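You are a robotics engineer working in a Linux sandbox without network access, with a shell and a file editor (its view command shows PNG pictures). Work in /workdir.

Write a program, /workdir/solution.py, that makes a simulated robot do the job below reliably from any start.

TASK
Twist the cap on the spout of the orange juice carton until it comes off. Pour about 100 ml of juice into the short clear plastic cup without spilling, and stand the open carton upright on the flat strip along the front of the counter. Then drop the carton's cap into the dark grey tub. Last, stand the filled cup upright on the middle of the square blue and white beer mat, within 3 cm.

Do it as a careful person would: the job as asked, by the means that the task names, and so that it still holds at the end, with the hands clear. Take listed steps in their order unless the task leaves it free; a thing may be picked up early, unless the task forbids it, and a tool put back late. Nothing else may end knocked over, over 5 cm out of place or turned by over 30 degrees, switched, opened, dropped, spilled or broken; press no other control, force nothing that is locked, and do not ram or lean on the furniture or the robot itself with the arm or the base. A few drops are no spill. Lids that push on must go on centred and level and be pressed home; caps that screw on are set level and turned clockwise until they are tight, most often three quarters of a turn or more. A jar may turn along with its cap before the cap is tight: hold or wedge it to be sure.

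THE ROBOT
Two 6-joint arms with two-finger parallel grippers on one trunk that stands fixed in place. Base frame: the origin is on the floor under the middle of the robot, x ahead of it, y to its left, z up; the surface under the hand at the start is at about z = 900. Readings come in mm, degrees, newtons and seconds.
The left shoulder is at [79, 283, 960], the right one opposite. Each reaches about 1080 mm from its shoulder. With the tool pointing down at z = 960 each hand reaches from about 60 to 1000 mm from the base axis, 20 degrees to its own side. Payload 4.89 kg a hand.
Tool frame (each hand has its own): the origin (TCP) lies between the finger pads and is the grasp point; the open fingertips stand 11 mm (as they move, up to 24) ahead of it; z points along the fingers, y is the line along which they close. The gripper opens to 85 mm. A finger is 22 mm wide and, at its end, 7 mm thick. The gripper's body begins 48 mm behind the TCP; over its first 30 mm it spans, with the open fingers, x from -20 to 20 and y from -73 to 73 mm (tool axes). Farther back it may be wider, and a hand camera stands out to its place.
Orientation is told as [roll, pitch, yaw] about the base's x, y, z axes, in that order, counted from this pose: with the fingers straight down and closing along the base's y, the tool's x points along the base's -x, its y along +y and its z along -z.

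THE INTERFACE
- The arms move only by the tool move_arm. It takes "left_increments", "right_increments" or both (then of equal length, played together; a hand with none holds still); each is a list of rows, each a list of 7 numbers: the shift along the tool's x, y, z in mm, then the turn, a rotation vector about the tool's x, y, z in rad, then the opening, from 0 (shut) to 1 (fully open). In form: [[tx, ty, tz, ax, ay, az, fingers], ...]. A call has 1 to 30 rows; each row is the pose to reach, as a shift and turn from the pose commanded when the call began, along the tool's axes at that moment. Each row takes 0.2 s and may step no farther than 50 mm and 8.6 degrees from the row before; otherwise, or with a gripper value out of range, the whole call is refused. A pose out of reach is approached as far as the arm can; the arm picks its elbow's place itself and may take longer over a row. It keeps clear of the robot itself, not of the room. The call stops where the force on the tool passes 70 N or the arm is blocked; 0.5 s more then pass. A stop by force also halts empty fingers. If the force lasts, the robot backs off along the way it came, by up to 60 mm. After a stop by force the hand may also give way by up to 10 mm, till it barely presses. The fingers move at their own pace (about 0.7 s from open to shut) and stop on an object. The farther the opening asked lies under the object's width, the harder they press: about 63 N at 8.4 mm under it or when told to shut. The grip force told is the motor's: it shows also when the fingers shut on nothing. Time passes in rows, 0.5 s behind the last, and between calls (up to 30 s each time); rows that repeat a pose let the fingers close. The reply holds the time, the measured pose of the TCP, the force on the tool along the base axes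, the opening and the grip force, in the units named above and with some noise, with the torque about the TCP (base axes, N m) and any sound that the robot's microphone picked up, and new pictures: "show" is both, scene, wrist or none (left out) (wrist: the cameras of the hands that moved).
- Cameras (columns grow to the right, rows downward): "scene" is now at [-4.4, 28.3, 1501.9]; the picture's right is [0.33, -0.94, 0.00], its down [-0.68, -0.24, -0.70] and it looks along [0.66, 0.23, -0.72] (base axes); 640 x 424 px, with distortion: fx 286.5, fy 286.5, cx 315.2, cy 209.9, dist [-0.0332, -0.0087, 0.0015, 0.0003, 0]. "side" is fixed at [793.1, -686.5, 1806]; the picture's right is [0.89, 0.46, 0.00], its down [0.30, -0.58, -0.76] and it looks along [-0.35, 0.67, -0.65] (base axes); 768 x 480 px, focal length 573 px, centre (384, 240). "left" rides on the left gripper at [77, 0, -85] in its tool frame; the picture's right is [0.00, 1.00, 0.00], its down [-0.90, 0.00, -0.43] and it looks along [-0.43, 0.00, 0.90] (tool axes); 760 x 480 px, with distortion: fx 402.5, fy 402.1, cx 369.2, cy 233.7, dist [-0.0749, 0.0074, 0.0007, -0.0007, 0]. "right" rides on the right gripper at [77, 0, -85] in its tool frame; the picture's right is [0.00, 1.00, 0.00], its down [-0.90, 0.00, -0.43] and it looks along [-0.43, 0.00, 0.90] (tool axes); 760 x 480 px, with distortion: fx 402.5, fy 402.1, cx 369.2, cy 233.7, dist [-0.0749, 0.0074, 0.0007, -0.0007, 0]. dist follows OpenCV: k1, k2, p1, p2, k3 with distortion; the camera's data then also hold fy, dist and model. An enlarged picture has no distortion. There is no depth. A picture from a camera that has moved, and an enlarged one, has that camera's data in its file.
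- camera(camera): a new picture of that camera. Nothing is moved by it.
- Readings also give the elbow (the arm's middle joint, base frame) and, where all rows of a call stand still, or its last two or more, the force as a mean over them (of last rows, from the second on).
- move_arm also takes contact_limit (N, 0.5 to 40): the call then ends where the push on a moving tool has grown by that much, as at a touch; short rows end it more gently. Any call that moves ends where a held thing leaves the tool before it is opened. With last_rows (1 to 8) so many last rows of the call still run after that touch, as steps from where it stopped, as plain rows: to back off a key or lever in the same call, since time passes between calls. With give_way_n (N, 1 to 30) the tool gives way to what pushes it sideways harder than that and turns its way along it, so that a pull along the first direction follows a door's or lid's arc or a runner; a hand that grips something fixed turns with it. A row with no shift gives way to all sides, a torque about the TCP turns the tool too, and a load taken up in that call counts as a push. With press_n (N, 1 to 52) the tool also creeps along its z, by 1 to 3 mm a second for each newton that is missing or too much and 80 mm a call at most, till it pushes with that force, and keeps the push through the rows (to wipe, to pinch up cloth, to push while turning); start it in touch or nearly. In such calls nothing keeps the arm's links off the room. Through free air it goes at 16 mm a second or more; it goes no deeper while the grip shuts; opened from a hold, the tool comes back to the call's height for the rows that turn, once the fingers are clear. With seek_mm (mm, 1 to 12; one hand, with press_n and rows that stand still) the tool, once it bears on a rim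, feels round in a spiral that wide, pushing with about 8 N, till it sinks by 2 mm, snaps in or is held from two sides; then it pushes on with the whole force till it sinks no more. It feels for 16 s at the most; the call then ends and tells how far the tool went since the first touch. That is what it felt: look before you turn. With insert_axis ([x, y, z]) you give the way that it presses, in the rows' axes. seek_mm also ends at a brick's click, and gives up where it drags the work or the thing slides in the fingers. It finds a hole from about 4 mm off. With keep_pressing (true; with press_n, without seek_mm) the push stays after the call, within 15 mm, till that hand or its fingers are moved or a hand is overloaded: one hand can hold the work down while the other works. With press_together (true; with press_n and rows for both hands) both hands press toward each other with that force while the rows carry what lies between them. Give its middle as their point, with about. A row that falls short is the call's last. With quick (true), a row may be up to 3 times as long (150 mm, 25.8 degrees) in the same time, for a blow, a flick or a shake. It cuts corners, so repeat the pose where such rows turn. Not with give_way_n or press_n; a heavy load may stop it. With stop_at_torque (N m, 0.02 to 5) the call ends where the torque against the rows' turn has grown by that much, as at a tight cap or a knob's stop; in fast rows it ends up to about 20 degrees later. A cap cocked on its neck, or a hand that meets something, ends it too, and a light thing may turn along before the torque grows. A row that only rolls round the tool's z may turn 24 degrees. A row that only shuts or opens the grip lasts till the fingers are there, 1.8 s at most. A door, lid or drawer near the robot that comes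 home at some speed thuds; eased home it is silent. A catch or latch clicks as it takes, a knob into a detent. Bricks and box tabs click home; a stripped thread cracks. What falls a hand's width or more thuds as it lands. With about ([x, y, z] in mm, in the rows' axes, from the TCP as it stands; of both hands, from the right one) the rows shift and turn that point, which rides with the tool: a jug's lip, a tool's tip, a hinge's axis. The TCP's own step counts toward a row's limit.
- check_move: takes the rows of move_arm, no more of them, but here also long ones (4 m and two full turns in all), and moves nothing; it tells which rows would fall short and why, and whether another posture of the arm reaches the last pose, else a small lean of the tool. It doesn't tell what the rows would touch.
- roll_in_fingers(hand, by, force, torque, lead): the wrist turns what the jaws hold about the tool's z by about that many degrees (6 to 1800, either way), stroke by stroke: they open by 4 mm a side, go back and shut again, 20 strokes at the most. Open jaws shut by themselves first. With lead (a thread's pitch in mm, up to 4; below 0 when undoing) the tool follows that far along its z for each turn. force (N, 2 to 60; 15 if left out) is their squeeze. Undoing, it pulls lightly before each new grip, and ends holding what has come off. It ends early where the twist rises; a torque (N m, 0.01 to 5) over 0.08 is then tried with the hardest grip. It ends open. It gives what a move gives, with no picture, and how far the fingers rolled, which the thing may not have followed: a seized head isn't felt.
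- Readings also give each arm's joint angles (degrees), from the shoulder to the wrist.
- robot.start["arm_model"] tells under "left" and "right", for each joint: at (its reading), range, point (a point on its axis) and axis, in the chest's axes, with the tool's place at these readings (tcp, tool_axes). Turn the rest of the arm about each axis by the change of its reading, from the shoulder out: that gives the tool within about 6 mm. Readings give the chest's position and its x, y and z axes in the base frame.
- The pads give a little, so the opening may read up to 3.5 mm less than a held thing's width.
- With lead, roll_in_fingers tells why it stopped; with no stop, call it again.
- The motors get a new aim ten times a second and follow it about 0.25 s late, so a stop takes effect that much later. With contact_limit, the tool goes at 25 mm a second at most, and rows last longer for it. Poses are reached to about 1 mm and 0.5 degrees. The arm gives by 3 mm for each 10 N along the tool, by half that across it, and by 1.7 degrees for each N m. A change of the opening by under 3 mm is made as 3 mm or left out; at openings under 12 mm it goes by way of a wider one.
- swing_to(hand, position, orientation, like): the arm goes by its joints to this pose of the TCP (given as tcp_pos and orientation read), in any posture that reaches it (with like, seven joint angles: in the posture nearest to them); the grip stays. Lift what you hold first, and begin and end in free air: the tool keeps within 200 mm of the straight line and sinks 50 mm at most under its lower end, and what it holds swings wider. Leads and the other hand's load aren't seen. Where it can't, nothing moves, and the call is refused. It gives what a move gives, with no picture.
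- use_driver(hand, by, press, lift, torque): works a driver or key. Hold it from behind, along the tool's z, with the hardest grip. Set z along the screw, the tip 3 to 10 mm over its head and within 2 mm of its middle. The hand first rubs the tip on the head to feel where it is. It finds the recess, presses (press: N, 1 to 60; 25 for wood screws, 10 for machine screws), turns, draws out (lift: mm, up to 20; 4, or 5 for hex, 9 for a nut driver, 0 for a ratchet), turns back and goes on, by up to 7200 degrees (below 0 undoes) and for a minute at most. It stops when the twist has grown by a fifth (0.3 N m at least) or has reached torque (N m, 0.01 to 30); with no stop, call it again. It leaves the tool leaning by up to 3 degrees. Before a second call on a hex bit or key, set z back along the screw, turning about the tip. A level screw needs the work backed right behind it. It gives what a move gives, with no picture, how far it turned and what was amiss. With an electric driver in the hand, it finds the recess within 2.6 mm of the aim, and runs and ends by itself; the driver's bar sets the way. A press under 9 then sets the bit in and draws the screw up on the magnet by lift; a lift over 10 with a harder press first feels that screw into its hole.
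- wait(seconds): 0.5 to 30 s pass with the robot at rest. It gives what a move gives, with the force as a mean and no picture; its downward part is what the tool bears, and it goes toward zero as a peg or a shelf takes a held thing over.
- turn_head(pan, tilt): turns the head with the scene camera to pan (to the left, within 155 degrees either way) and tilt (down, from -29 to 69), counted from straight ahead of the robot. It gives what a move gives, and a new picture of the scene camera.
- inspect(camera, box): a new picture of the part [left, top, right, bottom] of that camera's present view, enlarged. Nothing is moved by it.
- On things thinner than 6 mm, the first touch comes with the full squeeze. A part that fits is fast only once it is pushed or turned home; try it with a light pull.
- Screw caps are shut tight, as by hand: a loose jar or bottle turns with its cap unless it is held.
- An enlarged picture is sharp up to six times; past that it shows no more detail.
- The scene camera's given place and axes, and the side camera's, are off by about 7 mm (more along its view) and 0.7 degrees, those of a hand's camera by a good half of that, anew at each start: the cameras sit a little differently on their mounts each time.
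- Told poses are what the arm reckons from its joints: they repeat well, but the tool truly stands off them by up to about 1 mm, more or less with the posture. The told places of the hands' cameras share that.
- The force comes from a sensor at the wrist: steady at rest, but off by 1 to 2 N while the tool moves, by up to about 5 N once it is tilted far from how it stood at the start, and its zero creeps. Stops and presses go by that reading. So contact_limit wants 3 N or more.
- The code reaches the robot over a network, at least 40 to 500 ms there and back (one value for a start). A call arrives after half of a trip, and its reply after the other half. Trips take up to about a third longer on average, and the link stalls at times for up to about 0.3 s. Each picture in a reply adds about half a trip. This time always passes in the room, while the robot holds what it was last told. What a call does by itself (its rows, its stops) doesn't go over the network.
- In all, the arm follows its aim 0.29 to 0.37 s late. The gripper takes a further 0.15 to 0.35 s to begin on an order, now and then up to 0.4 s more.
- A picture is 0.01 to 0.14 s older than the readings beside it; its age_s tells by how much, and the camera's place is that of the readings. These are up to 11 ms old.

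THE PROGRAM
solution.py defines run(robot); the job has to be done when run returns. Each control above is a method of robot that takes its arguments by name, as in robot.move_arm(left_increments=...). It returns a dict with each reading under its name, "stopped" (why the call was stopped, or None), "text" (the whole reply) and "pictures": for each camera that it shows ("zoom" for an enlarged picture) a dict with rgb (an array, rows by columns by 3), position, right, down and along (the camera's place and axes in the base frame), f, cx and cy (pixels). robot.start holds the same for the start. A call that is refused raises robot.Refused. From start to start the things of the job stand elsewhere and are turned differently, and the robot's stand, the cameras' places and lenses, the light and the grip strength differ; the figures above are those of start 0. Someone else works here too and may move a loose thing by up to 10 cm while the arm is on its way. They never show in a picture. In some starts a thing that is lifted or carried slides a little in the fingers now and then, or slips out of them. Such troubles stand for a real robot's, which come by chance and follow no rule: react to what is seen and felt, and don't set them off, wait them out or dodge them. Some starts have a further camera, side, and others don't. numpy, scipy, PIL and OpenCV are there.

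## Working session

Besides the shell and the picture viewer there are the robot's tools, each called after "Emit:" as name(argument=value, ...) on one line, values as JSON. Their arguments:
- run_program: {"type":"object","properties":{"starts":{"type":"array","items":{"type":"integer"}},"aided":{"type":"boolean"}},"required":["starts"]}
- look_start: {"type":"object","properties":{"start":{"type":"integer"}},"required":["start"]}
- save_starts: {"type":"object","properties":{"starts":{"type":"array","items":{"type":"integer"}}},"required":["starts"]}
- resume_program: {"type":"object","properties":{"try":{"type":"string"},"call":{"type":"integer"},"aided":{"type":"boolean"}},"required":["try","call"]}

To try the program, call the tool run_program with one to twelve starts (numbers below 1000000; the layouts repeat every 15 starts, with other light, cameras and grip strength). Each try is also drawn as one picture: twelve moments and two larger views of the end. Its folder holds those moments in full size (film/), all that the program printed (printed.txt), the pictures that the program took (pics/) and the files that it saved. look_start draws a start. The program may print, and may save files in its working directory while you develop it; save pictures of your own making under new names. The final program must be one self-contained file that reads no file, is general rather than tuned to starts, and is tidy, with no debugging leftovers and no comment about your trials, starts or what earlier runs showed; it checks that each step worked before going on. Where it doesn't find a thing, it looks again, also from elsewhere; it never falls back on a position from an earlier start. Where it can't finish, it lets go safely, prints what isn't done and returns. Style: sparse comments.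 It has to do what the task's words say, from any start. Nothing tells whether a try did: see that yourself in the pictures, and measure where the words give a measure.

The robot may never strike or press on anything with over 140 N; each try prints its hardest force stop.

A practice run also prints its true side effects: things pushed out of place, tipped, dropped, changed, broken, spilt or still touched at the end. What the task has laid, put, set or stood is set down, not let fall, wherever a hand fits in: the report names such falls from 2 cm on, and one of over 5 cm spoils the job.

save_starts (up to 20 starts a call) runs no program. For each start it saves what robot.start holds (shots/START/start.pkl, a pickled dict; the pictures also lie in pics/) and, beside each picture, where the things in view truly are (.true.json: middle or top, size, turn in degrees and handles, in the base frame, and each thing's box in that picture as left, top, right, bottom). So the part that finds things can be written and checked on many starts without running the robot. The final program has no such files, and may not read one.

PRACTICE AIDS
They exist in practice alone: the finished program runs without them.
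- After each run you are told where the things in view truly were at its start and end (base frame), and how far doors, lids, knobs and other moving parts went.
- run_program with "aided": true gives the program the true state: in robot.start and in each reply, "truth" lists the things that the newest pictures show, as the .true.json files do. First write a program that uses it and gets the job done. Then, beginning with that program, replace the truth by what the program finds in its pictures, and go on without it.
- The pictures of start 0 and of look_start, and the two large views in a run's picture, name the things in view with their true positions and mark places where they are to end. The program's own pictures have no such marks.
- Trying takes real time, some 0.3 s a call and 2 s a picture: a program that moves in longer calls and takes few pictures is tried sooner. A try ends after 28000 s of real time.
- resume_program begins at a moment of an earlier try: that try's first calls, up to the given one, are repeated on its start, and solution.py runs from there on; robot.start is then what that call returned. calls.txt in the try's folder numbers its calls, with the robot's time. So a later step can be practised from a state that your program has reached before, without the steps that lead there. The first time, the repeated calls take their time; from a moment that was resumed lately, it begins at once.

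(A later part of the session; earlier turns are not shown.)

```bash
                + 6 * np.maximum(62 - self.free_round(places), 0)
                + 3 * np.maximum(210 - apart(places, self.carton), 0)
                + 3 * np.maximum(170 - apart(places, self.mat), 0) + 0.05 * apart(places, self.cup))
        options = [(self.cup_stand(arm, place, self.posts(['cup'])), -score, place)
                   for place, score in peaks(1000 - cost, places, 10, 0)]
        (yaw, _), _, place = min(options, key=lambda o: o[0][1] + o[1])
        self.carry_cup(arm, place, yaw)
        self.stand_cup(arm)
        self.rest(arm, DOWN)
        found = find_cups(self.zoom(self.cup, 90), around(self.cup, 35), least=0.3)
        if found:
            self.tie_scene(found[0][0], self.cup)

    def unscrew(self):
        arm = self.left
        if not self.opened:
            self.back_off(arm)
            self.take_carton()
            if arm.posture != DOWN:
                self.rest(arm, DOWN)
            cap = over(self.carton, CAP_MIDDLE)
            axes = down_axes(bearing(cap - arm.base))
            arm.opening = 50 / FULL_GAP
            self.travel(arm, (cap + 90 * UP, axes))
            arm.go((cap + 45 * UP, axes), speed=100, show='wrist')
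            caps = [c for c in find_caps(arm.view(), CAP_MIDDLE) if apart(c, cap) < 25]
            if not caps:
                raise Trouble('the cap is not to be seen on the carton')
            arm.go((caps[0] + 35 * UP, axes), speed=60)
            arm.go((caps[0] + CAP_GRIP * UP, axes), touch=5)
            if arm.pose[0][2] > caps[0][2] + CAP_GRIP + 4:
                raise Trouble('the fingers did not get round the cap')
            for _ in range(3):
                self.call('roll_in_fingers', hand=arm.hand, by=-900, force=30, torque=2.0, lead=-3)
                if arm.read('gripper_force') > 5:
                    break
            if arm.read('gripper_force') < 5 or abs(arm.read('finger_gap') - 2 * CAP_RADIUS) > 5:
                raise Trouble('the cap has not come off')
            arm.opening = (2 * CAP_RADIUS - CAP_SQUEEZE) / FULL_GAP
            if arm.shift(15 * UP, touch=8) and arm.read('gripper_force') > 5:
                raise Trouble('the cap still holds on its thread')
            self.opened, arm.held = True, 'cap'
            arm.check_hold()
        self.park_cap()

    def park_cap(self):
        """Hold the cap low over bare counter, out of the way of the pouring and of the view."""
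        arm = self.left
        if not arm.held:
            return self.rest(arm)
        places = self.cells[::4, ::4].reshape(-1, 3)
        span = apart(places, arm.base)
        cost = (3 * np.maximum(260 - (places - self.cup)[:, 1], 0) + 3 * np.maximum(abs(span - 520) - 150, 0)
                + 4 * np.maximum(80 - self.free_round(places), 0) + 2 * np.maximum(160 - self.depth(places), 0)
                + 0.3 * apart(places, arm.pose[0]))
        for place, _ in peaks(2000 - cost, places, 15, 0):
            pose = over(place, 45), down_axes(bearing(place - arm.base))
            if self.leeway(arm, [pose], self.posts()) > 30 and not hidden(self.head.eye, circle(self.cup, 60),
                                                                          arm.balls(pose)).any():
                tcp, axes = arm.pose
                high = max(tcp[2] - COUNTER, SPOUT_TOP + 55)
                arm.go((over(tcp, high), axes), (over(place, high), pose[1]), (over(place, 120), pose[1]))
                arm.go(pose, touch=5)
                return
        self.rest(arm)

    def pour_pose(self, yaw, tilt):
        """The hand's pose with the lip over the cup, as low as the carton clears the cup and the counter."""
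        axes = turn(toward(yaw), -tilt) @ side_axes(yaw)
        lip = self.seat.place([SPOUT_TOP - CARTON_GRIP, -SPOUT_RADIUS, 0])
        underside = self.seat.place([[h - CARTON_GRIP, -CARTON_HALF, z] for h in np.linspace(0, CARTON_TOP, 60)
                                     for z in (-CARTON_HALF, 0, CARTON_HALF)])
        aim = over(self.cup, 0) + toward(yaw - 90) * np.interp(tilt, [0, 35], [105, 10])
        underside = aim + (underside - lip) @ axes.T
        floor = COUNTER + CARRY + CUP_HEIGHT * ramp(apart(underside, self.cup), CUP_RIM + 25, CUP_RIM + 8)
        return aim + (floor - underside[:, 2]).max() * UP - axes @ lip, axes

    def tilt_carton(self, yaw, start, end, spin=18.0):
        count = math.ceil(abs(end - start) / (spin * ROW_TIME) + 1e-6)
        poses = [self.pour_pose(yaw, tilt) for tilt in np.linspace(start, end, count + 1)]
        self.right.go(*poses[1:], show='wrist', start=poses[0] if count == 1 and self.aimed else None)
        self.tilt = end
        self.carton = self.right.pose[0]
        before = self.seat.state
        slid = self.carton_slid()
        self.aimed = np.abs(self.seat.state - before).max() < 1.5
        if self.aimed:
            self.seat.state = before
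        return slid

    def watch_cup(self):
        """The depth of the juice in the cup, which has to stand where it stood."""
        view = self.zoom(over(self.cup, 55), 60)
        found = find_cups(view, around(self.cup, 12), least=0.25)
        if not found or apart(found[0][0], self.cup) > 8:
            raise Trouble('the cup has been moved')
        depth = juice_depth(view, self.cup)
        self.poured = juice_ml(depth)
        return depth

    def dose(self, yaw):
        """Keep a thin stream running, by the rise of the juice, till enough is in the cup or on its way."""
        def head(flow):
            return (max(flow, 0.0) / 2.1) ** 0.6

        self.watch_cup()
        past = [(self.readings['clock'], self.poured)]
        step = 1.5
        while self.tilt < 115:
            if self.tilt_carton(yaw, self.tilt, self.tilt + step) > 30:
                raise Trouble('the carton has slid in the fingers')
            wet = self.watch_cup() > -20
            clock = self.readings['clock']
            cycle = clock - past[-1][0]
            then, before = next((p for p in reversed(past) if clock - p[0] > 1.8), past[0])
            flow = max(self.poured - before, 0.0) / (clock - then)
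            past.append((clock, self.poured))
            if self.poured + flow * (0.7 + cycle) >= WANTED_ML:
                return
            wanted = np.clip((WANTED_ML - self.poured) / 6, 2.0, 6.0)
            step = 0.04 * flow * cycle + 0.6 * (head(wanted) - head(flow)) if wet else 1.5
            step = float(np.clip(step, -0.5, 1.5))
        raise Trouble('no more juice comes')

    def pour(self):
        arm = self.right
        self.take_carton()
        if self.carton_slid() > 6:
            self.carry_carton(*self.bench)
            self.regrip_carton()
        self.cup = next(self.cup_guesses(), None)
        if self.cup is None:
            raise Trouble('the cup is not to be seen')
        yaw, cost = self.best_yaw(arm, self.cup, lambda a: [self.pour_pose(a, t) for t in (0, 40, 90)],
                                  self.posts(['carton', 'cup']))
        if cost > 1000:
            raise Trouble('there is no room to pour')
        self.carry_carton(self.pour_pose(yaw, 0)[0], yaw)
        dry = spill_tilt(arm.load() - self.tare + 0.7) - 2
        self.tilt, self.aimed = 0.0, False
        try:
            self.watch_cup()
            self.tilt_carton(yaw, 0.0, max(dry - 15, 30))
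            self.tilt_carton(yaw, self.tilt, max(dry, 35))
            for _ in range(3):
                if self.poured > WANTED_ML - 6:
                    break
                self.dose(yaw)
                self.tilt_carton(yaw, self.tilt, self.tilt - 6)
                self.call('wait', seconds=1.5)
                self.watch_cup()
        finally:
            if arm.held:
                self.tilt_carton(yaw, self.tilt, 0.0)
        print(f'Poured about {self.poured:.0f} ml.')

    def plan_serving(self, carton):
        """The arm and the headings with which the cup best gets to the mat past a standing carton."""
        posts = np.vstack([self.posts(['cup', 'carton']), [*carton[:2], SPOUT_TOP + 5, 60]])
        options = []
        for arm in (self.left, self.right):
            (take, cost), (put, more) = (self.cup_stand(arm, p, posts, alone=True) for p in (self.cup, self.mat))
            gap = self.leeway(arm, [cup_pose(self.cup, take), cup_pose(self.mat, put)], posts, SIDE, alone=True)
            options.append((cost + more + 4 * max(70 - gap, 0), arm))
        return min(options, key=lambda o: o[0])

    def put_carton_back(self):
        arm = self.right
        self.take_carton()
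        self.look_round()
        options = []
        for place in self.strip_places((STRIP_DEPTH / 2 + 10,))[::2]:
            yaw, cost = self.carton_stand(place)
            if cost < 1000:
                near = max(230 - apart(place, self.mat), 0) + max(200 - apart(place, self.tub), 0)
                options.append((cost + self.plan_serving(place)[0] + 3 * near + 0.1 * apart(place, self.carton),
                                yaw, place))
        if not options:
            raise Trouble('there is no room for the carton on the strip')
        _, yaw, place = min(options, key=lambda o: o[0])
        self.carry_carton(place, yaw)
        self.lower_carton()
        self.rest(arm)
        self.carton, _ = self.search('standing carton', find_carton)
        if not 55 < self.depth(self.carton) < STRIP_DEPTH - 55:
            raise Trouble('the carton does not stand on the strip')

    def bin_cap(self):
        arm = self.left
        if not arm.held:
            raise Trouble('the cap is lost')
        self.look_round()
        for _ in range(4):
            yaw = bearing(self.tub - arm.base)
            self.travel(arm, (over(self.tub, TUB_HEIGHT + 70), down_axes(yaw)), show='wrist')
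            tub = find_tub(arm.view(), around(self.tub, 200), -toward(yaw))
            if tub is None:
                self.rest(arm)
                self.tub = self.search('tub', find_tub)
                continue
            moved, self.tub = apart(tub, self.tub), tub
            if moved < 25:
                break
        else:
            raise Trouble('the hand did not get over the tub')
        arm.go((over(tub, TUB_HEIGHT + 35), down_axes(yaw)), speed=100)
        if arm.shift(-38 * UP, touch=4) and arm.pose[0][2] > COUNTER + TUB_HEIGHT + 12:
            arm.shift(50 * UP)
            raise Trouble("the hand met the tub's rim")
        arm.release(40)
        arm.go((over(tub, TUB_HEIGHT + 50), down_axes(yaw)),
               (over(tub, TUB_HEIGHT + 70) + 55 * toward(yaw), down_axes(yaw)), speed=120, show='wrist')

    def serve_cup(self):
        for arm in (self.left, self.right):
            if not arm.held:
                self.rest(arm)
        self.look_round()
        arm = self.right if self.right.held else self.left if self.left.held else self.plan_serving(self.carton)[1]
        self.take_cup(arm)
        for _ in range(3):
            self.look_round()
            if apart(self.mat, arm.pose[0]) < 10:
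                break
            yaw, _ = self.cup_stand(arm, self.mat, self.posts(['cup']))
            self.carry_cup(arm, self.mat, yaw)
        self.stand_cup(arm)
        self.rest(arm)
        view = self.zoom(over(self.cup, 30), 120)
        mat, cups = find_mat(view, around(self.cup, 220)), find_cups(view, around(self.cup, 30), least=0.3)
        if mat is not None and cups:
            print(f'The cup stands {apart(mat, cups[0][0]):.0f} mm off the middle of the mat.')

    def let_go(self):
        pass


def run(robot):
    job = Job(robot)
    steps = [('find the things', job.survey), ('take hold of the carton', job.ready_carton),
             ('fetch the cup', job.fetch_cup), ('twist off the cap', job.unscrew), ('pour the juice', job.pour),
             ('stand the carton on the strip', job.put_carton_back), ('drop the cap into the tub', job.bin_cap),
             ('stand the cup on the mat', job.serve_cup)]
    for index, (name, step) in enumerate(steps):
        for _ in range(5):
            try:
                step()
                break
            except (Trouble, robot.Refused) as trouble:
                print(f'Trying to {name}: {trouble}.')
        else:
            job.let_go()
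            print('Not done:', '; '.join(name for name, _ in steps[index:]))
            return
    print('Done.')
E
cat > dev/hook.py <<'E'


# ---- dev only
import time as _time
np.set_printoptions(precision=1, suppress=True, linewidth=200)
_call = Job.call
_last = {}
_n = [0]
def _logged(self, name, **a):
    r = _call(self, name, **a)
    _n[0] += 1
    import sys
    f = sys._getframe(1); names = []
    while f:
        if f.f_code.co_name not in ('_send', 'go', 'run', '_w', 'shift', 'picture', '<module>', '_run_code', '_run_module_as_main', '<genexpr>'): names.append(f.f_code.co_name)
        f = f.f_back
    h = a.get('hand') or ('left' if 'left_increments' in a else 'right' if 'right_increments' in a or name == 'wait' else None)
    s = f"#{_n[0]} {self.readings['clock']} {name} {'<'.join(names[:3])}"
    if h:
        R = self.readings
        s += f" {h[0]} {R[h+'_tcp_pos']} F{r.get(h+'_mean force') or R[h+'_contact_force']} g{R[h+'_finger_gap']}/{R[h+'_gripper_force']}"
    if r.get('stopped'): s += ' STOP ' + r['stopped'][:110]
    print(s)
    for t in r.get('truth') or []:
        if t['name'] in ('juice carton', 'plastic cup', 'lid', 'scrap tub', 'beer mat', 'small block'):
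            v = (t['centre'], t['yaw'], t['tilt'])
            if _last.get(t['name']) != v:
                _last[t['name']] = v
                print('      T', t['name'], *v)
    sys.stdout.flush()
    return r
Job.call = _logged
def _trace(owner, name, fmt=lambda a, r: r):
    fn = getattr(owner, name) if owner else globals()[name]
    def _w(*a, **k):
        t0 = _time.process_time(); r = fn(*a, **k)
        print('      =', name, fmt(a, r), f'({_time.process_time()-t0:.1f}s)'); return r
    if owner: setattr(owner, name, _w)
    else: globals()[name] = _w
for _f in ('find_carton', 'find_mat', 'find_tub', 'find_caps', 'fit_rim', 'find_front', 'mount_error'): _trace(None, _f)
_trace(None, 'find_cups', lambda a, r: [(p, round(s, 2)) for p, s in r])
_trace(None, 'spill_tilt', lambda a, r: (round(a[0], 2), round(r, 1)))
_trace(Job, 'watch_cup', lambda a, r: f'tilt {a[0].tilt:.2f} depth {r} ml {a[0].poured:.1f}')
_trace(Seat, 'update', lambda a, r: (a[0].state, round(r, 2)))
_trace(Job, 'route')
def _map(a, r):
    j = a[0]
    im = np.dstack([j.cluttered * 255, np.minimum(j.free * 2.5, 255), j.plain * 100]).astype(np.uint8)[::-1, ::-1, ::-1]
    cv2.imwrite(f'map_{_n[0]:03d}.png', im)
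    return ''
_trace(Job, 'map_ground', _map)
E
cat > mk.sh <<'E'
#!/bin/bash
cd /workdir; cat src/*.py > solution.py; [ "$1" = dev ] && cat dev/hook.py >> solution.py; python3 -m py_compile solution.py; wc -l solution.py
E
chmod +x mk.sh; ./mk.sh dev; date
```

```text
1375 solution.py
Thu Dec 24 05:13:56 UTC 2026
```

Emit:
run_program(starts=[1], aided=true)

```text
start 1: the program ran to its end; ended at 284 s after 132 calls; force stops 0; side effects: none; picture: runs/010_start1/film.png
truly, at the start (base frame, mm): juice carton middle [483.0, 145.0, 1016.0], turned 53.0 degrees; plastic cup middle [994.0, 248.0, 933.0], turned -90.0 degrees; counter front strip top [410.0, -300.0, 900.0], turned -90.0 degrees; lid middle [483.0, 145.0, 1131.0], turned 53.0 degrees; scrap tub middle [375.0, 563.0, 938.0], turned -152.0 degrees; beer mat middle [328.0, -134.0, 901.0], turned -124.0 degrees
truly, at the end (base frame, mm): juice carton middle [417.0, 300.0, 1016.0], turned 64.0 degrees; plastic cup middle [336.0, -136.0, 940.0], turned -150.0 degrees; counter front strip top [410.0, -300.0, 900.0], turned -90.0 degrees; lid middle [374.0, 564.0, 916.0], turned -57.0 degrees; scrap tub middle [375.0, 563.0, 938.0], turned -152.0 degrees; beer mat middle [328.0, -134.0, 901.0], turned -124.0 degrees; crown cap middle [392.0, 552.0, 907.0], turned -152.0 degrees; small block middle [666.0, 460.0, 922.0], turned -76.0 degrees; crown cap middle [357.0, 554.0, 907.0], turned -152.0 degrees; crown cap middle [375.0, 583.0, 907.0], turned -152.0 degrees
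truly, parts that move: sugar syrup pump slides from 0 (shut) to 13 (open) mm: -0 at the start, -0 to -0 on the way, -0 at the end; second lane key slides from 0 (shut) to 5 (open) mm: -0 at the start, -0 to -0 on the way, -0 at the end; first lane key slides from 0 (shut) to 5 (open) mm: -0 at the start, -0 to -0 on the way, -0 at the end; third lane key slides from 0 (shut) to 5 (open) mm: -0 at the start, -0 to -0 on the way, -0 at the end; first cup carrier slides from 0 (shut) to 395 (open) mm: 0 at the start, 0 to 0 on the way, 0 at the end; second cup carrier slides from 0 (shut) to 368 (open) mm: 0 at the start, 0 to 0 on the way, 0 at the end; third cup carrier slides from 0 (shut) to 318 (open) mm: 0 at the start, 0 to 0 on the way, 0 at the end; main switch turns from 0 (shut) to 90 (open) degrees: 0 at the start, 0 to 0 on the way, 0 at the end
0. -136.  902.] (1.1s)
      = map_ground  (0.0s)
#118 245.4 inspect zoom<cup_guesses<take_cup
      = find_cups [(array([569.4, 160.7, 975. ]), 0.67), (array([615.4, 227.7, 975. ]), 0.43), (array([529.4,  25.7, 975. ]), 0.42)] (0.1s)
#119 251.7 move_arm travel<take_cup<serve_cup r [510.1, 94.1, 1048.6] F[1.4, 0.2, 1.6] g85.2/0.1
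      = find_cups [(array([573.4, 162.7, 975. ]), 0.5)] (0.0s)
      = fit_rim [569.5 158.6 980.8] (0.2s)
#120 253.6 move_arm take_cup<serve_cup r [523.9, 106.3, 970.8] F[0.9, 0.3, 1.9] g85.2/0.0
      = find_cups [(array([572.5, 159.6, 975. ]), 0.5)] (0.0s)
      = fit_rim [569.8 157.1 979.3] (0.2s)
#121 257.6 move_arm take_cup<serve_cup r [570.0, 156.9, 954.1] F[1.4, 0.2, 1.8] g85.2/0.0
#122 260.0 move_arm fingers<grip<take_cup r [569.7, 156.5, 954.5] F[0.97, 0.06, 2.1] g73.2/23.0
      T plastic cup [573.0, 160.0, 938.0] -107.0 0
#123 260.0 camera scene<look_round<serve_cup
      = find_tub [362. 558. 975.] (0.5s)
      = find_mat [ 330. -136.  902.] (1.1s)
      = map_ground  (0.0s)
      = route (array([420.8,  81.2, 900. ]), np.float64(0.4149013029104935)) (0.0s)
#124 263.1 move_arm carry_cup<serve_cup r [569.6, 156.7, 961.3] F[1.3, 0.3, 0.0] g73.2/22.8
      T plastic cup [573.0, 160.0, 944.0] -107.0 0
#125 266.3 move_arm carry_cup<serve_cup r [421.4, 80.8, 962.9] F[1.3, 0.1, -0.3] g73.2/22.1
      T plastic cup [426.0, 83.0, 946.0] -125.0 0
#126 270.3 move_arm carry_cup<serve_cup r [330.8, -136.3, 962.5] F[1.2, 0.9, 0.0] g73.2/22.6
      T plastic cup [336.0, -136.0, 946.0] -150.0 0
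#127 270.3 camera scene<look_round<serve_cup
      = find_tub [362. 558. 975.] (0.5s)
      = find_mat None (1.1s)
      = map_ground  (0.0s)
#128 274.3 move_arm stand_cup<serve_cup r [330.9, -136.3, 956.5] F[1.1, 0.5, 1.5] g73.2/22.5 STOP stopped in row 7 (right hand): the force on the tool changed by as much as was asked; the commanded pose now l
      T plastic cup [336.0, -136.0, 940.0] -150.0 0
#129 276.0 move_arm fingers<release<stand_cup r [330.9, -136.3, 956.4] F[1.04, 0.32, 1.34] g85.2/0.1
#130 278.2 move_arm stand_cup<serve_cup r [256.1, -145.0, 975.4] F[1.0, 0.0, 0.8] g85.2/0.0
      = find_cups [(array([ 337.8, -135.3,  975. ]), 0.6)] (0.0s)
#131 283.3 move_arm travel<rest<serve_cup r [588.7, -462.4, 1248.5] F[0.5, 0.7, 0.6] g85.2/0.1
#132 283.3 inspect zoom<serve_cup
      = find_mat [ 331.8 -137.3  902. ] (0.2s)
      = find_cups [(array([ 337.8, -139.3,  975. ]), 0.67)] (0.0s)
The cup stands 6 mm off the middle of the mat.
Done.
```

```bash
cd /workdir && ls && cat src/a_head.py src/b_see.py
```

```text
__pycache__
dev
mk.sh
mont.py
pics
runs
shots
solution.py
src
start0
summ.py
"""Open the juice carton, pour 100 ml into the cup, bin the cap and serve the cup on the beer mat.

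Lengths are in mm and angles in degrees, in the base frame unless said otherwise.
"""
import itertools
import math

import cv2
import numpy as np
from scipy import ndimage, optimize
from scipy.spatial.transform import Rotation

COUNTER = 900.0
STRIP_DEPTH = 240.0
CARTON_HALF, CARTON_TOP, SPOUT_TOP, SPOUT_RADIUS = 34.5, 219.0, 233.0, 11.0
CAP_RADIUS, CAP_HEIGHT, CAP_MIDDLE = 13.5, 11.0, 231.0
CUP_HEIGHT, CUP_RIM = 75.0, 40.0
CUP_FLOOR, CUP_FLOOR_RADIUS, CUP_FLARE = 1.0, 26.0, 0.15
TUB_RADIUS, TUB_HEIGHT = 51.0, 75.0
MAT_HALF, MAT_FRAME, MAT_THICK = 47.0, 41.0, 2.0
WANTED_ML = 100.0

UP = np.array([0.0, 0.0, 1.0])
TOOL_DOWN = np.diag([-1.0, 1.0, -1.0])


class Trouble(Exception):
    """A step that cannot be finished."""


# ---------------------------------------------------------------- geometry

def unit(v):
    v = np.asarray(v, float)
    return v / np.linalg.norm(v, axis=-1, keepdims=True)


def toward(yaw):
    a = np.radians(yaw)
    return np.stack([np.cos(a), np.sin(a), np.zeros_like(a)], -1)


def bearing(v):
    return math.degrees(math.atan2(v[1], v[0]))


def wrap(angle, period=360.0):
    return (angle + period / 2) % period - period / 2


def over(place, height):
    """The point that high above the counter at a place."""
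    return np.array([place[0], place[1], COUNTER + height])


def apart(a, b):
    return np.linalg.norm(np.asarray(a)[..., :2] - np.asarray(b)[..., :2], axis=-1)


def circle(centre, radius, count=48):
    return centre + radius * toward(np.arange(count) * 360.0 / count)


def turn(axis, angle):
    return cv2.Rodrigues(unit(axis) * math.radians(angle))[0]


def side_axes(yaw, dip=0.0):
    """Tool axes with the fingers along yaw, dipped under the horizon, and the camera on top."""
    y = toward(yaw - 90)
    z = turn(y, -dip) @ toward(yaw)
    return np.column_stack([np.cross(y, z), y, z])


def down_axes(yaw):
    """Tool axes with the fingers down and the camera looking along yaw."""
    return turn(UP, yaw) @ TOOL_DOWN


def axes_of(orientation):
    return Rotation.from_euler('xyz', orientation, degrees=True).as_matrix() @ TOOL_DOWN


def orientation_of(axes):
    m = axes @ TOOL_DOWN
    pitch = math.atan2(-m[2, 0], math.hypot(m[0, 0], m[1, 0]))
    roll = math.atan2(m[2, 1], m[2, 2])
    m = m @ turn([1, 0, 0], -math.degrees(roll))
    return [math.degrees(a) for a in (roll, pitch, math.atan2(-m[0, 1], m[1, 1]))]


def grid(low, high, cell, height):
    x, y = np.meshgrid(np.arange(low[0], high[0], cell), np.arange(low[1], high[1], cell), indexing='ij')
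    return np.stack([x, y, np.full(x.shape, COUNTER + height)], -1)


def offsets(reach, cell):
    n = int(reach / cell)
    return np.mgrid[-n:n + 1, -n:n + 1] * float(cell)


def climb(score, start, steps, halvings=4):
    """Pattern search for a maximum; gives its place and value."""
    best, steps = np.array(start, float), np.array(steps, float)
    value = score(best)
    for _ in range(halvings):
        for _ in range(6):
            trials = [best + sign * step for step in np.diag(steps) for sign in (1, -1)]
            values = [score(t) for t in trials]
            if max(values) <= value:
                break
            best, value = trials[int(np.argmax(values))], max(values)
        steps /= 2
    return best, value


def ramp(x, low, high):
    return np.clip((x - low) / (high - low), 0, 1)


# ---------------------------------------------------------------- seeing

SEARCH_AREA = ((150, -750), (1150, 850))


class View:
    """A picture, white-balanced on the counter, with its camera."""

    def __init__(self, picture, shift=0.0):
        self.eye = np.array(picture['position'], float) + shift
        self.axes = np.array([picture['right'], picture['down'], picture['along']], float)
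        self.focal = np.array([picture['f'], picture.get('fy', picture['f'])], float)
        self.centre = np.array([picture['cx'], picture['cy']], float)
        self.dist = np.array(picture.get('dist', np.zeros(5)), float)
        rgb = cv2.GaussianBlur(np.asarray(picture['rgb'], np.float32), (0, 0), 0.7)
        self.size = np.array(rgb.shape[1::-1])
        some = rgb[::4, ::4].reshape(-1, 3)
        top = some.max(1)
        pale = some[(top - some.min(1) < 0.38 * top) & (top > 50) & (top < 245)]
        if len(pale) > 100:
            rgb = rgb / np.median(pale / pale.mean(1, keepdims=True), 0)
        self.white = float(np.median(pale)) if len(pale) > 100 else 120.0
        self.rgb = rgb
        self.grey = rgb.mean(2)
        self.hue, self.sat, self.val = cv2.split(cv2.cvtColor(rgb, cv2.COLOR_RGB2HSV))

    def _distort(self, n):
        x, y = n[..., 0], n[..., 1]
        k1, k2, p1, p2, k3 = self.dist
        r2 = np.minimum(x * x + y * y, 2.5)
        s = 1 + r2 * (k1 + r2 * (k2 + r2 * k3))
        return np.stack([x * s + 2 * p1 * x * y + p2 * (r2 + 2 * x * x),
                         y * s + p1 * (r2 + 2 * y * y) + 2 * p2 * x * y], -1)

    def pixel(self, points):
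        q = (np.asarray(points, float) - self.eye) @ self.axes.T
        n = np.clip(q[..., :2] / np.maximum(q[..., 2:], 1e-3), -8, 8)
        return self._distort(n) * self.focal + self.centre

    def ray(self, pixels):
        want = (np.asarray(pixels, float) - self.centre) / self.focal
        n = want.copy()
        for _ in range(8):
            n += want - self._distort(n)
        return unit(np.concatenate([n, np.ones_like(n[..., :1])], -1) @ self.axes)

    def at_height(self, pixels, height):
        d = self.ray(pixels)
        return self.eye + d * (COUNTER + height - self.eye[2]) / np.minimum(d[..., 2:], -1e-3)

    def scale(self, point):
        """Pixels per mm at a point."""
        return self.focal[0] / max((point - self.eye) @ self.axes[2], 1.0)

    def shows(self, points, margin=2):
        uv = self.pixel(points)
        return np.all((uv > margin) & (uv < self.size - 1 - margin), -1)

    def sample(self, image, points, outside=0.0):
        uv = self.pixel(points)
        return ndimage.map_coordinates(image, [uv[..., 1], uv[..., 0]], order=1, cval=outside, output=np.float32)

    def warm(self, low, high):
        """How surely each pixel has a strong colour within a range of hues."""
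        return (ramp(self.hue, low - 3, low + 3) * ramp(self.hue, high + 3, high - 3)
                * ramp(self.sat, 0.25, 0.55) * ramp(self.val, 15, 30))


def filtered(image, mask):
    """The mean of an image under a mask, at every place."""
    return cv2.filter2D(image, -1, (mask / mask.sum()).astype(np.float32), borderType=cv2.BORDER_CONSTANT)


def peak(score, points):
    i = np.unravel_index(np.argmax(score), score.shape)
    return points[i].copy(), float(score[i])


def peaks(score, points, count, least):
    """The highest places of a score that lie well apart."""
    for _ in range(count):
        place, value = peak(score, points)
        if value < least:
            return
        yield place, value
        score = np.where(apart(points, place) < 50, -1, score)


def around(place, reach):
    return np.asarray(place)[:2] - reach, np.asarray(place)[:2] + reach


def blobs(mask, least):
    """Outlines of a mask's patches, the largest first."""
    found, _ = cv2.findContours(mask.astype(np.uint8), cv2.RETR_EXTERNAL, cv2.CHAIN_APPROX_NONE)
    found = sorted((c for c in found if cv2.contourArea(c) >= least), key=cv2.contourArea, reverse=True)
    return [c[:, 0].astype(np.float32) for c in found]


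def find_caps(view, height):
    """Middles of the yellow patches that fit a level cap at that height, the best fit first."""
    ways = toward(np.arange(0, 360, 15.0))[:, :2].T
    half = CAP_HEIGHT / 2
    shape = np.vstack([circle(-half * UP, CAP_RADIUS), circle((half - 2) * UP, CAP_RADIUS),
                       circle(half * UP, CAP_RADIUS - 2)])
    mask = ndimage.binary_opening(view.warm(37, 62) > 0.5, np.ones((3, 3)))
    found = []
    for outline in blobs(mask, 20)[:12]:
        guess = view.at_height(outline.mean(0), height)
        scale = view.scale(guess)
        if not 0.4 < cv2.contourArea(outline) / (math.pi * (CAP_RADIUS * scale) ** 2) < 2.2:
            continue
        extent = (outline @ ways).max(0) + 0.5

        def misfit(xy):
            return ((view.pixel(over(xy, height) + shape) @ ways).max(0) - extent) / scale

        fit = optimize.least_squares(misfit, guess[:2], loss='soft_l1', diff_step=1e-4)
        error = np.abs(fit.fun).mean()
        if error < 2.5:
            found.append((error, over(fit.x, height)))
    return [place for _, place in sorted(found, key=lambda f: f[0])]


def find_carton(view, area=SEARCH_AREA):
    """The middle and the yaw of the standing carton's square orange top."""
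    cell = 2.0
    orange = view.warm(8, 36)
    along = np.linspace(-CARTON_HALF + 3, CARTON_HALF - 3, 16)[:, None, None]

    def outline_score(p):
        out, side = toward(p[2] + np.arange(4) * 90.0), toward(p[2] + 90 + np.arange(4) * 90.0)
        edge = over(p, CARTON_TOP) + out * CARTON_HALF + side * along
        inner, outer = (view.sample(orange, [edge + out * d * k for k in (1, 2, 3)]) for d in (-1.2, 1.2))
        return float((inner - outer).mean())

    points = grid(*area, cell, CARTON_TOP)
    flat = view.sample(view.warm(8, 62), points)
    radius = np.hypot(*offsets(62, cell))
    scores = filtered(flat, radius < CARTON_HALF + 3) - 1.5 * filtered(flat, abs(radius - 56) < 5)
    for guess, _ in peaks(scores, points, 3, 0.45):
        start = max(itertools.product(guess[0] + np.arange(-6, 7, 3), guess[1] + np.arange(-6, 7, 3),
                                      np.arange(0, 90, 6)), key=outline_score)
        fit, score = climb(outline_score, start, [2, 2, 3])
        if score > 0.4:
            return over(fit, CARTON_TOP), fit[2] % 90
    return None


def find_mat(view, area=SEARCH_AREA):
    """The middle of the mat, by its thin blue frame."""
    cell = 2.0
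    points = grid(*area, cell, MAT_THICK)
    red, _, blue = cv2.split(view.rgb)
    blueness = view.sample(ramp((blue - red) / (blue + red + 20), 0.02, 0.13), points)
    x, y = offsets(75, cell)
    best, score = None, 0.35
    for c, s, _ in toward(np.arange(0, 90, 4.0)):
        off = np.maximum(abs(c * x + s * y), abs(c * y - s * x)) - MAT_FRAME
        beside = np.maximum(filtered(blueness, abs(off - 10) < 3), filtered(blueness, abs(off + 10) < 3))
        place, value = peak(filtered(blueness, abs(off) < 2.5) - 1.5 * beside, points)
        if value > score:
            best, score = place, value
    return best


def find_tub(view, area=SEARCH_AREA, half=None):
    """The middle of the tub's dark mouth, by the half of its rim that lies that way (else the far half)."""
    cell = 2.0
    points = grid(*area, cell, TUB_HEIGHT)
    dark = view.sample(ramp(view.val / view.white, 0.55, 0.3), points, outside=0.5)
    x, y = offsets(75, cell)
    radius, angle = np.hypot(x, y), np.degrees(np.arctan2(y, x))
    away = unit((points - view.eye if half is None else half)[..., :2] + 1e-6)
    total, weights = 0.0, 0.0
    for a in np.arange(0, 360, 30.0):
        sector = abs(wrap(angle - a)) < 15
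        step = (filtered(dark, sector & (abs(radius - TUB_RADIUS + 5) < 4))
                - filtered(dark, sector & (abs(radius - TUB_RADIUS - 5) < 4)))
        weight = ramp(away @ toward(a)[:2], -0.5, 0.0)
        total, weights = total + weight * step, weights + weight
    place, score = peak(total / weights * filtered(dark, radius < TUB_RADIUS - 5), points)
    return place if score > 0.55 else None


def find_front(view):
    """A point on the counter's front edge, and the level direction from it into the counter."""
    depth, width = np.meshgrid(np.arange(120, 480, 2.0), np.arange(-400, 500, 10.0), indexing='ij')
    light = np.log(view.grey + 10)
    best, score = None, 0.35
    for yaw in np.arange(-12, 12.1, 1.0):
        points = COUNTER * UP + depth[..., None] * toward(yaw) + width[..., None] * toward(yaw + 90)
        seen = view.sample(light, points, outside=np.nan)
        rise = seen[6:] - seen[:-6]
        rise = np.nansum(rise, 1) / np.maximum(np.isfinite(rise).sum(1), 40)
        if rise.max() > score:
            best, score = (over(depth[np.argmax(rise) + 8, 0] * toward(yaw), 0), toward(yaw)), rise.max()
    return best


def plain_ground(view, points):
    """Where the counter shows bare and even; points is a level grid of 4 mm cells."""
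    light = view.sample(np.log(view.grey + 10), points)
    slope = ndimage.gaussian_gradient_magnitude(light, 1.0)
    return ((slope < 0.035) & (view.sample(view.sat, points) < 0.25)
            & (view.sample(view.val, points) > 0.35 * view.white))


def mount_error(view, tcp, axes, gap):
    """How far a hand's camera sits off its told place (tool axes), from the fingertips' outline."""
    light = np.minimum(view.grey / view.white, 1.2)
    edges, outward = [], []
    for side in (1, -1):
        pad, back = side * gap / 2, side * (gap / 2 + 7)
        corners = np.array([[10.5, back, 1], [10.5, back, 9.5], [10.5, pad, 9.5], [-11, pad, 9.5], [-11, pad, -15]])
        for a, b in zip(corners, corners[1:]):
            edge = tcp + (a + (b - a) * np.linspace(0.2, 0.8, 8)[:, None]) @ axes.T
            du, dv = unit(view.pixel(edge[-1]) - view.pixel(edge[0]))
            edges.append(edge)
            outward.append(side * (du * view.axes[1] - dv * view.axes[0]) / view.scale(edge[0]))
    edges, outward = np.array(edges), np.array(outward)[:, None]

    def score(error, widths=(1, 2, 3)):
        at = edges - axes @ error
        step = [view.sample(light, at + outward * w) - view.sample(light, at - outward * w) for w in widths]
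        return float(np.mean(step))

    start = max((np.array([x, y, 0.0]) for x in range(-12, 13, 2) for y in range(-10, 11, 2)),
                key=lambda e: score(e, (3, 6, 9)))
    fit = optimize.minimize(lambda e: -score(e, (3, 6, 9)), start, method='Nelder-Mead',
                            options={'initial_simplex': start + 2 * np.eye(4, 3), 'xatol': 0.05})
    fit = optimize.minimize(lambda e: -score(e), fit.x, method='Nelder-Mead',
                            options={'initial_simplex': fit.x + np.eye(4, 3), 'xatol': 0.05})
    return fit.x if -fit.fun > 0.15 and np.linalg.norm(fit.x) < 25 else np.zeros(3)


def rim_scores(view, points, cell):
    """How much of a thin ring of the cup's size lies round each point of a level grid."""
    light = np.log(view.grey + 10)
    shrink = view.scale(points[len(points) // 2, points.shape[1] // 2]) * cell
    if shrink > 1.5:
        light = cv2.GaussianBlur(light, (0, 0), 0.35 * shrink)
    flat = view.sample(light, points, outside=float(np.median(light)))
    width = 2 * int(3 / cell) + 1
    lines = flat - cv2.GaussianBlur(ndimage.median_filter(flat, width), (0, 0), 0.5)
    gx, gy = ndimage.sobel(lines, 0) / 8, ndimage.sobel(lines, 1) / 8
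    xx, yy, xy = (cv2.GaussianBlur(a, (0, 0), 1.2) for a in (gx * gx, gy * gy, gx * gy))
    energy = xx + yy + 4 * np.median((xx + yy)[view.shows(points)]) + 1e-5
    x, y = offsets(CUP_RIM + 4, cell)
    ring = np.exp(-0.5 * ((np.hypot(x, y) - CUP_RIM + 1) / max(cell, 0.8)) ** 2)
    twice = 2 * np.arctan2(y, x)
    return sum(cv2.filter2D(part / energy, -1, ring * wave / ring.sum(), borderType=cv2.BORDER_CONSTANT)
               for part, wave in ((xx - yy, np.cos(twice)), (2 * xy, np.sin(twice))))


def find_cups(view, area, least=0.4, cell=1.0):
    """Places that may be the middle of the cup's rim, with their scores, the best first."""
    margin = CUP_RIM + 8
    points = grid(area[0] - margin, area[1] + margin, cell, CUP_HEIGHT)
    if not view.shows(points).any():
        return []
    inner = (slice(int(margin / cell), -int(margin / cell)),) * 2
    return list(peaks(rim_scores(view, points, cell)[inner], points[inner], 3, least))


def fit_rim(view, guess):
    """The middle of the rim near a guess, with its height taken from its size in a close view."""
    found = []
    for height in CUP_HEIGHT + np.arange(-12, 9, 2.0):
        points = grid(*around(view.at_height(view.pixel(guess), height), CUP_RIM + 14), 1.0, height)
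        found.append(peak(rim_scores(view, points, 1.0), points))
    weights = np.maximum([score - 0.85 * max(f[1] for f in found) for _, score in found], 1e-9)
    return np.average([place for place, _ in found], 0, weights)


def juice_depth(view, cup):
    """How high the juice stands on the cup's far wall; below 0 while it doesn't cover the floor."""
    juice = view.warm(12, 55)
    depths = np.arange(-25, CUP_HEIGHT - 10, 0.25)[:, None, None]
    outward = toward(bearing(cup - view.eye) + np.arange(-25, 41, 5.0))
    wall = over(cup, CUP_FLOOR) + depths * UP + (CUP_FLOOR_RADIUS + CUP_FLARE * depths) * outward
    filled = np.cumsum(view.sample(juice, wall) - 0.5, 0)
    return float(np.median(depths.ravel()[np.argmax(filled, 0)]))


def juice_ml(depth):
    depth = max(depth, 0.0)
    low, high = CUP_FLOOR_RADIUS, CUP_FLOOR_RADIUS + CUP_FLARE * depth
    return math.pi * depth * (low * low + low * high + high * high) / 3000


class Seat:
    """How the carton sits in the fingers, followed by the print on the face that the hand's camera sees.

    Its state is the shift along the tool's x and z and the turn about its y since it was gripped.
    """

    def __init__(self, view, tcp, axes):
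        self.state = np.zeros(3)
        up, across = np.mgrid[8:80, -30:31]
        self.face = np.stack([up, across, np.full(up.shape, -CARTON_HALF)], -1)
        self.prints = [view.sample(self._detail(view, blur), tcp + self.face @ axes.T) for blur in (14, 5)]

    @staticmethod
    def _detail(view, blur):
        light = np.log(view.rgb[..., 2] + 15)
        return cv2.blur(cv2.GaussianBlur(light, (0, 0), blur), (3, 3)) - cv2.blur(light, (8 * blur, 8 * blur))

    def place(self, points, state=None):
        """Where points of the carton, as gripped, now lie in the tool's frame."""
        x, z, pivot = self.state if state is None else state
        return np.asarray(points, float) @ turn([0, 1, 0], pivot).T + [x, 0, z]

    def update(self, view, tcp, axes):
        def match(state, detail, known, step):
            points = tcp + self.place(self.face[::step, ::step], state) @ axes.T
            seen = view.sample(detail, points, outside=np.nan)
            ok = np.isfinite(seen)
            a, b = seen[ok], known[::step, ::step][ok]
            return float(a @ b / math.sqrt((a @ a) * (b @ b) + 1e-9)) * min(1.0, 0.4 + ok.mean())

        fine = self._detail(view, 5)
        state, score = climb(lambda s: match(s, fine, self.prints[1], 2), self.state, [1, 1, 1], 2)
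        if score < 0.8:
            coarse = self._detail(view, 14)
            states = sorted(itertools.product(range(-40, 21, 4), range(-12, 13, 6), range(-24, 25, 4)),
                            key=lambda s: match(s, coarse, self.prints[0], 3))
            for start in states[-8:]:
                fit = optimize.minimize(lambda s: -match(s, fine, self.prints[1], 2), start, method='Nelder-Mead',
                                        options={'initial_simplex': start + 2 * np.eye(4, 3), 'xatol': 0.2})
                if -fit.fun > score + 0.05:
                    state, score = fit.x, -fit.fun
        if score > 0.5:
            self.state = state
        return score
```

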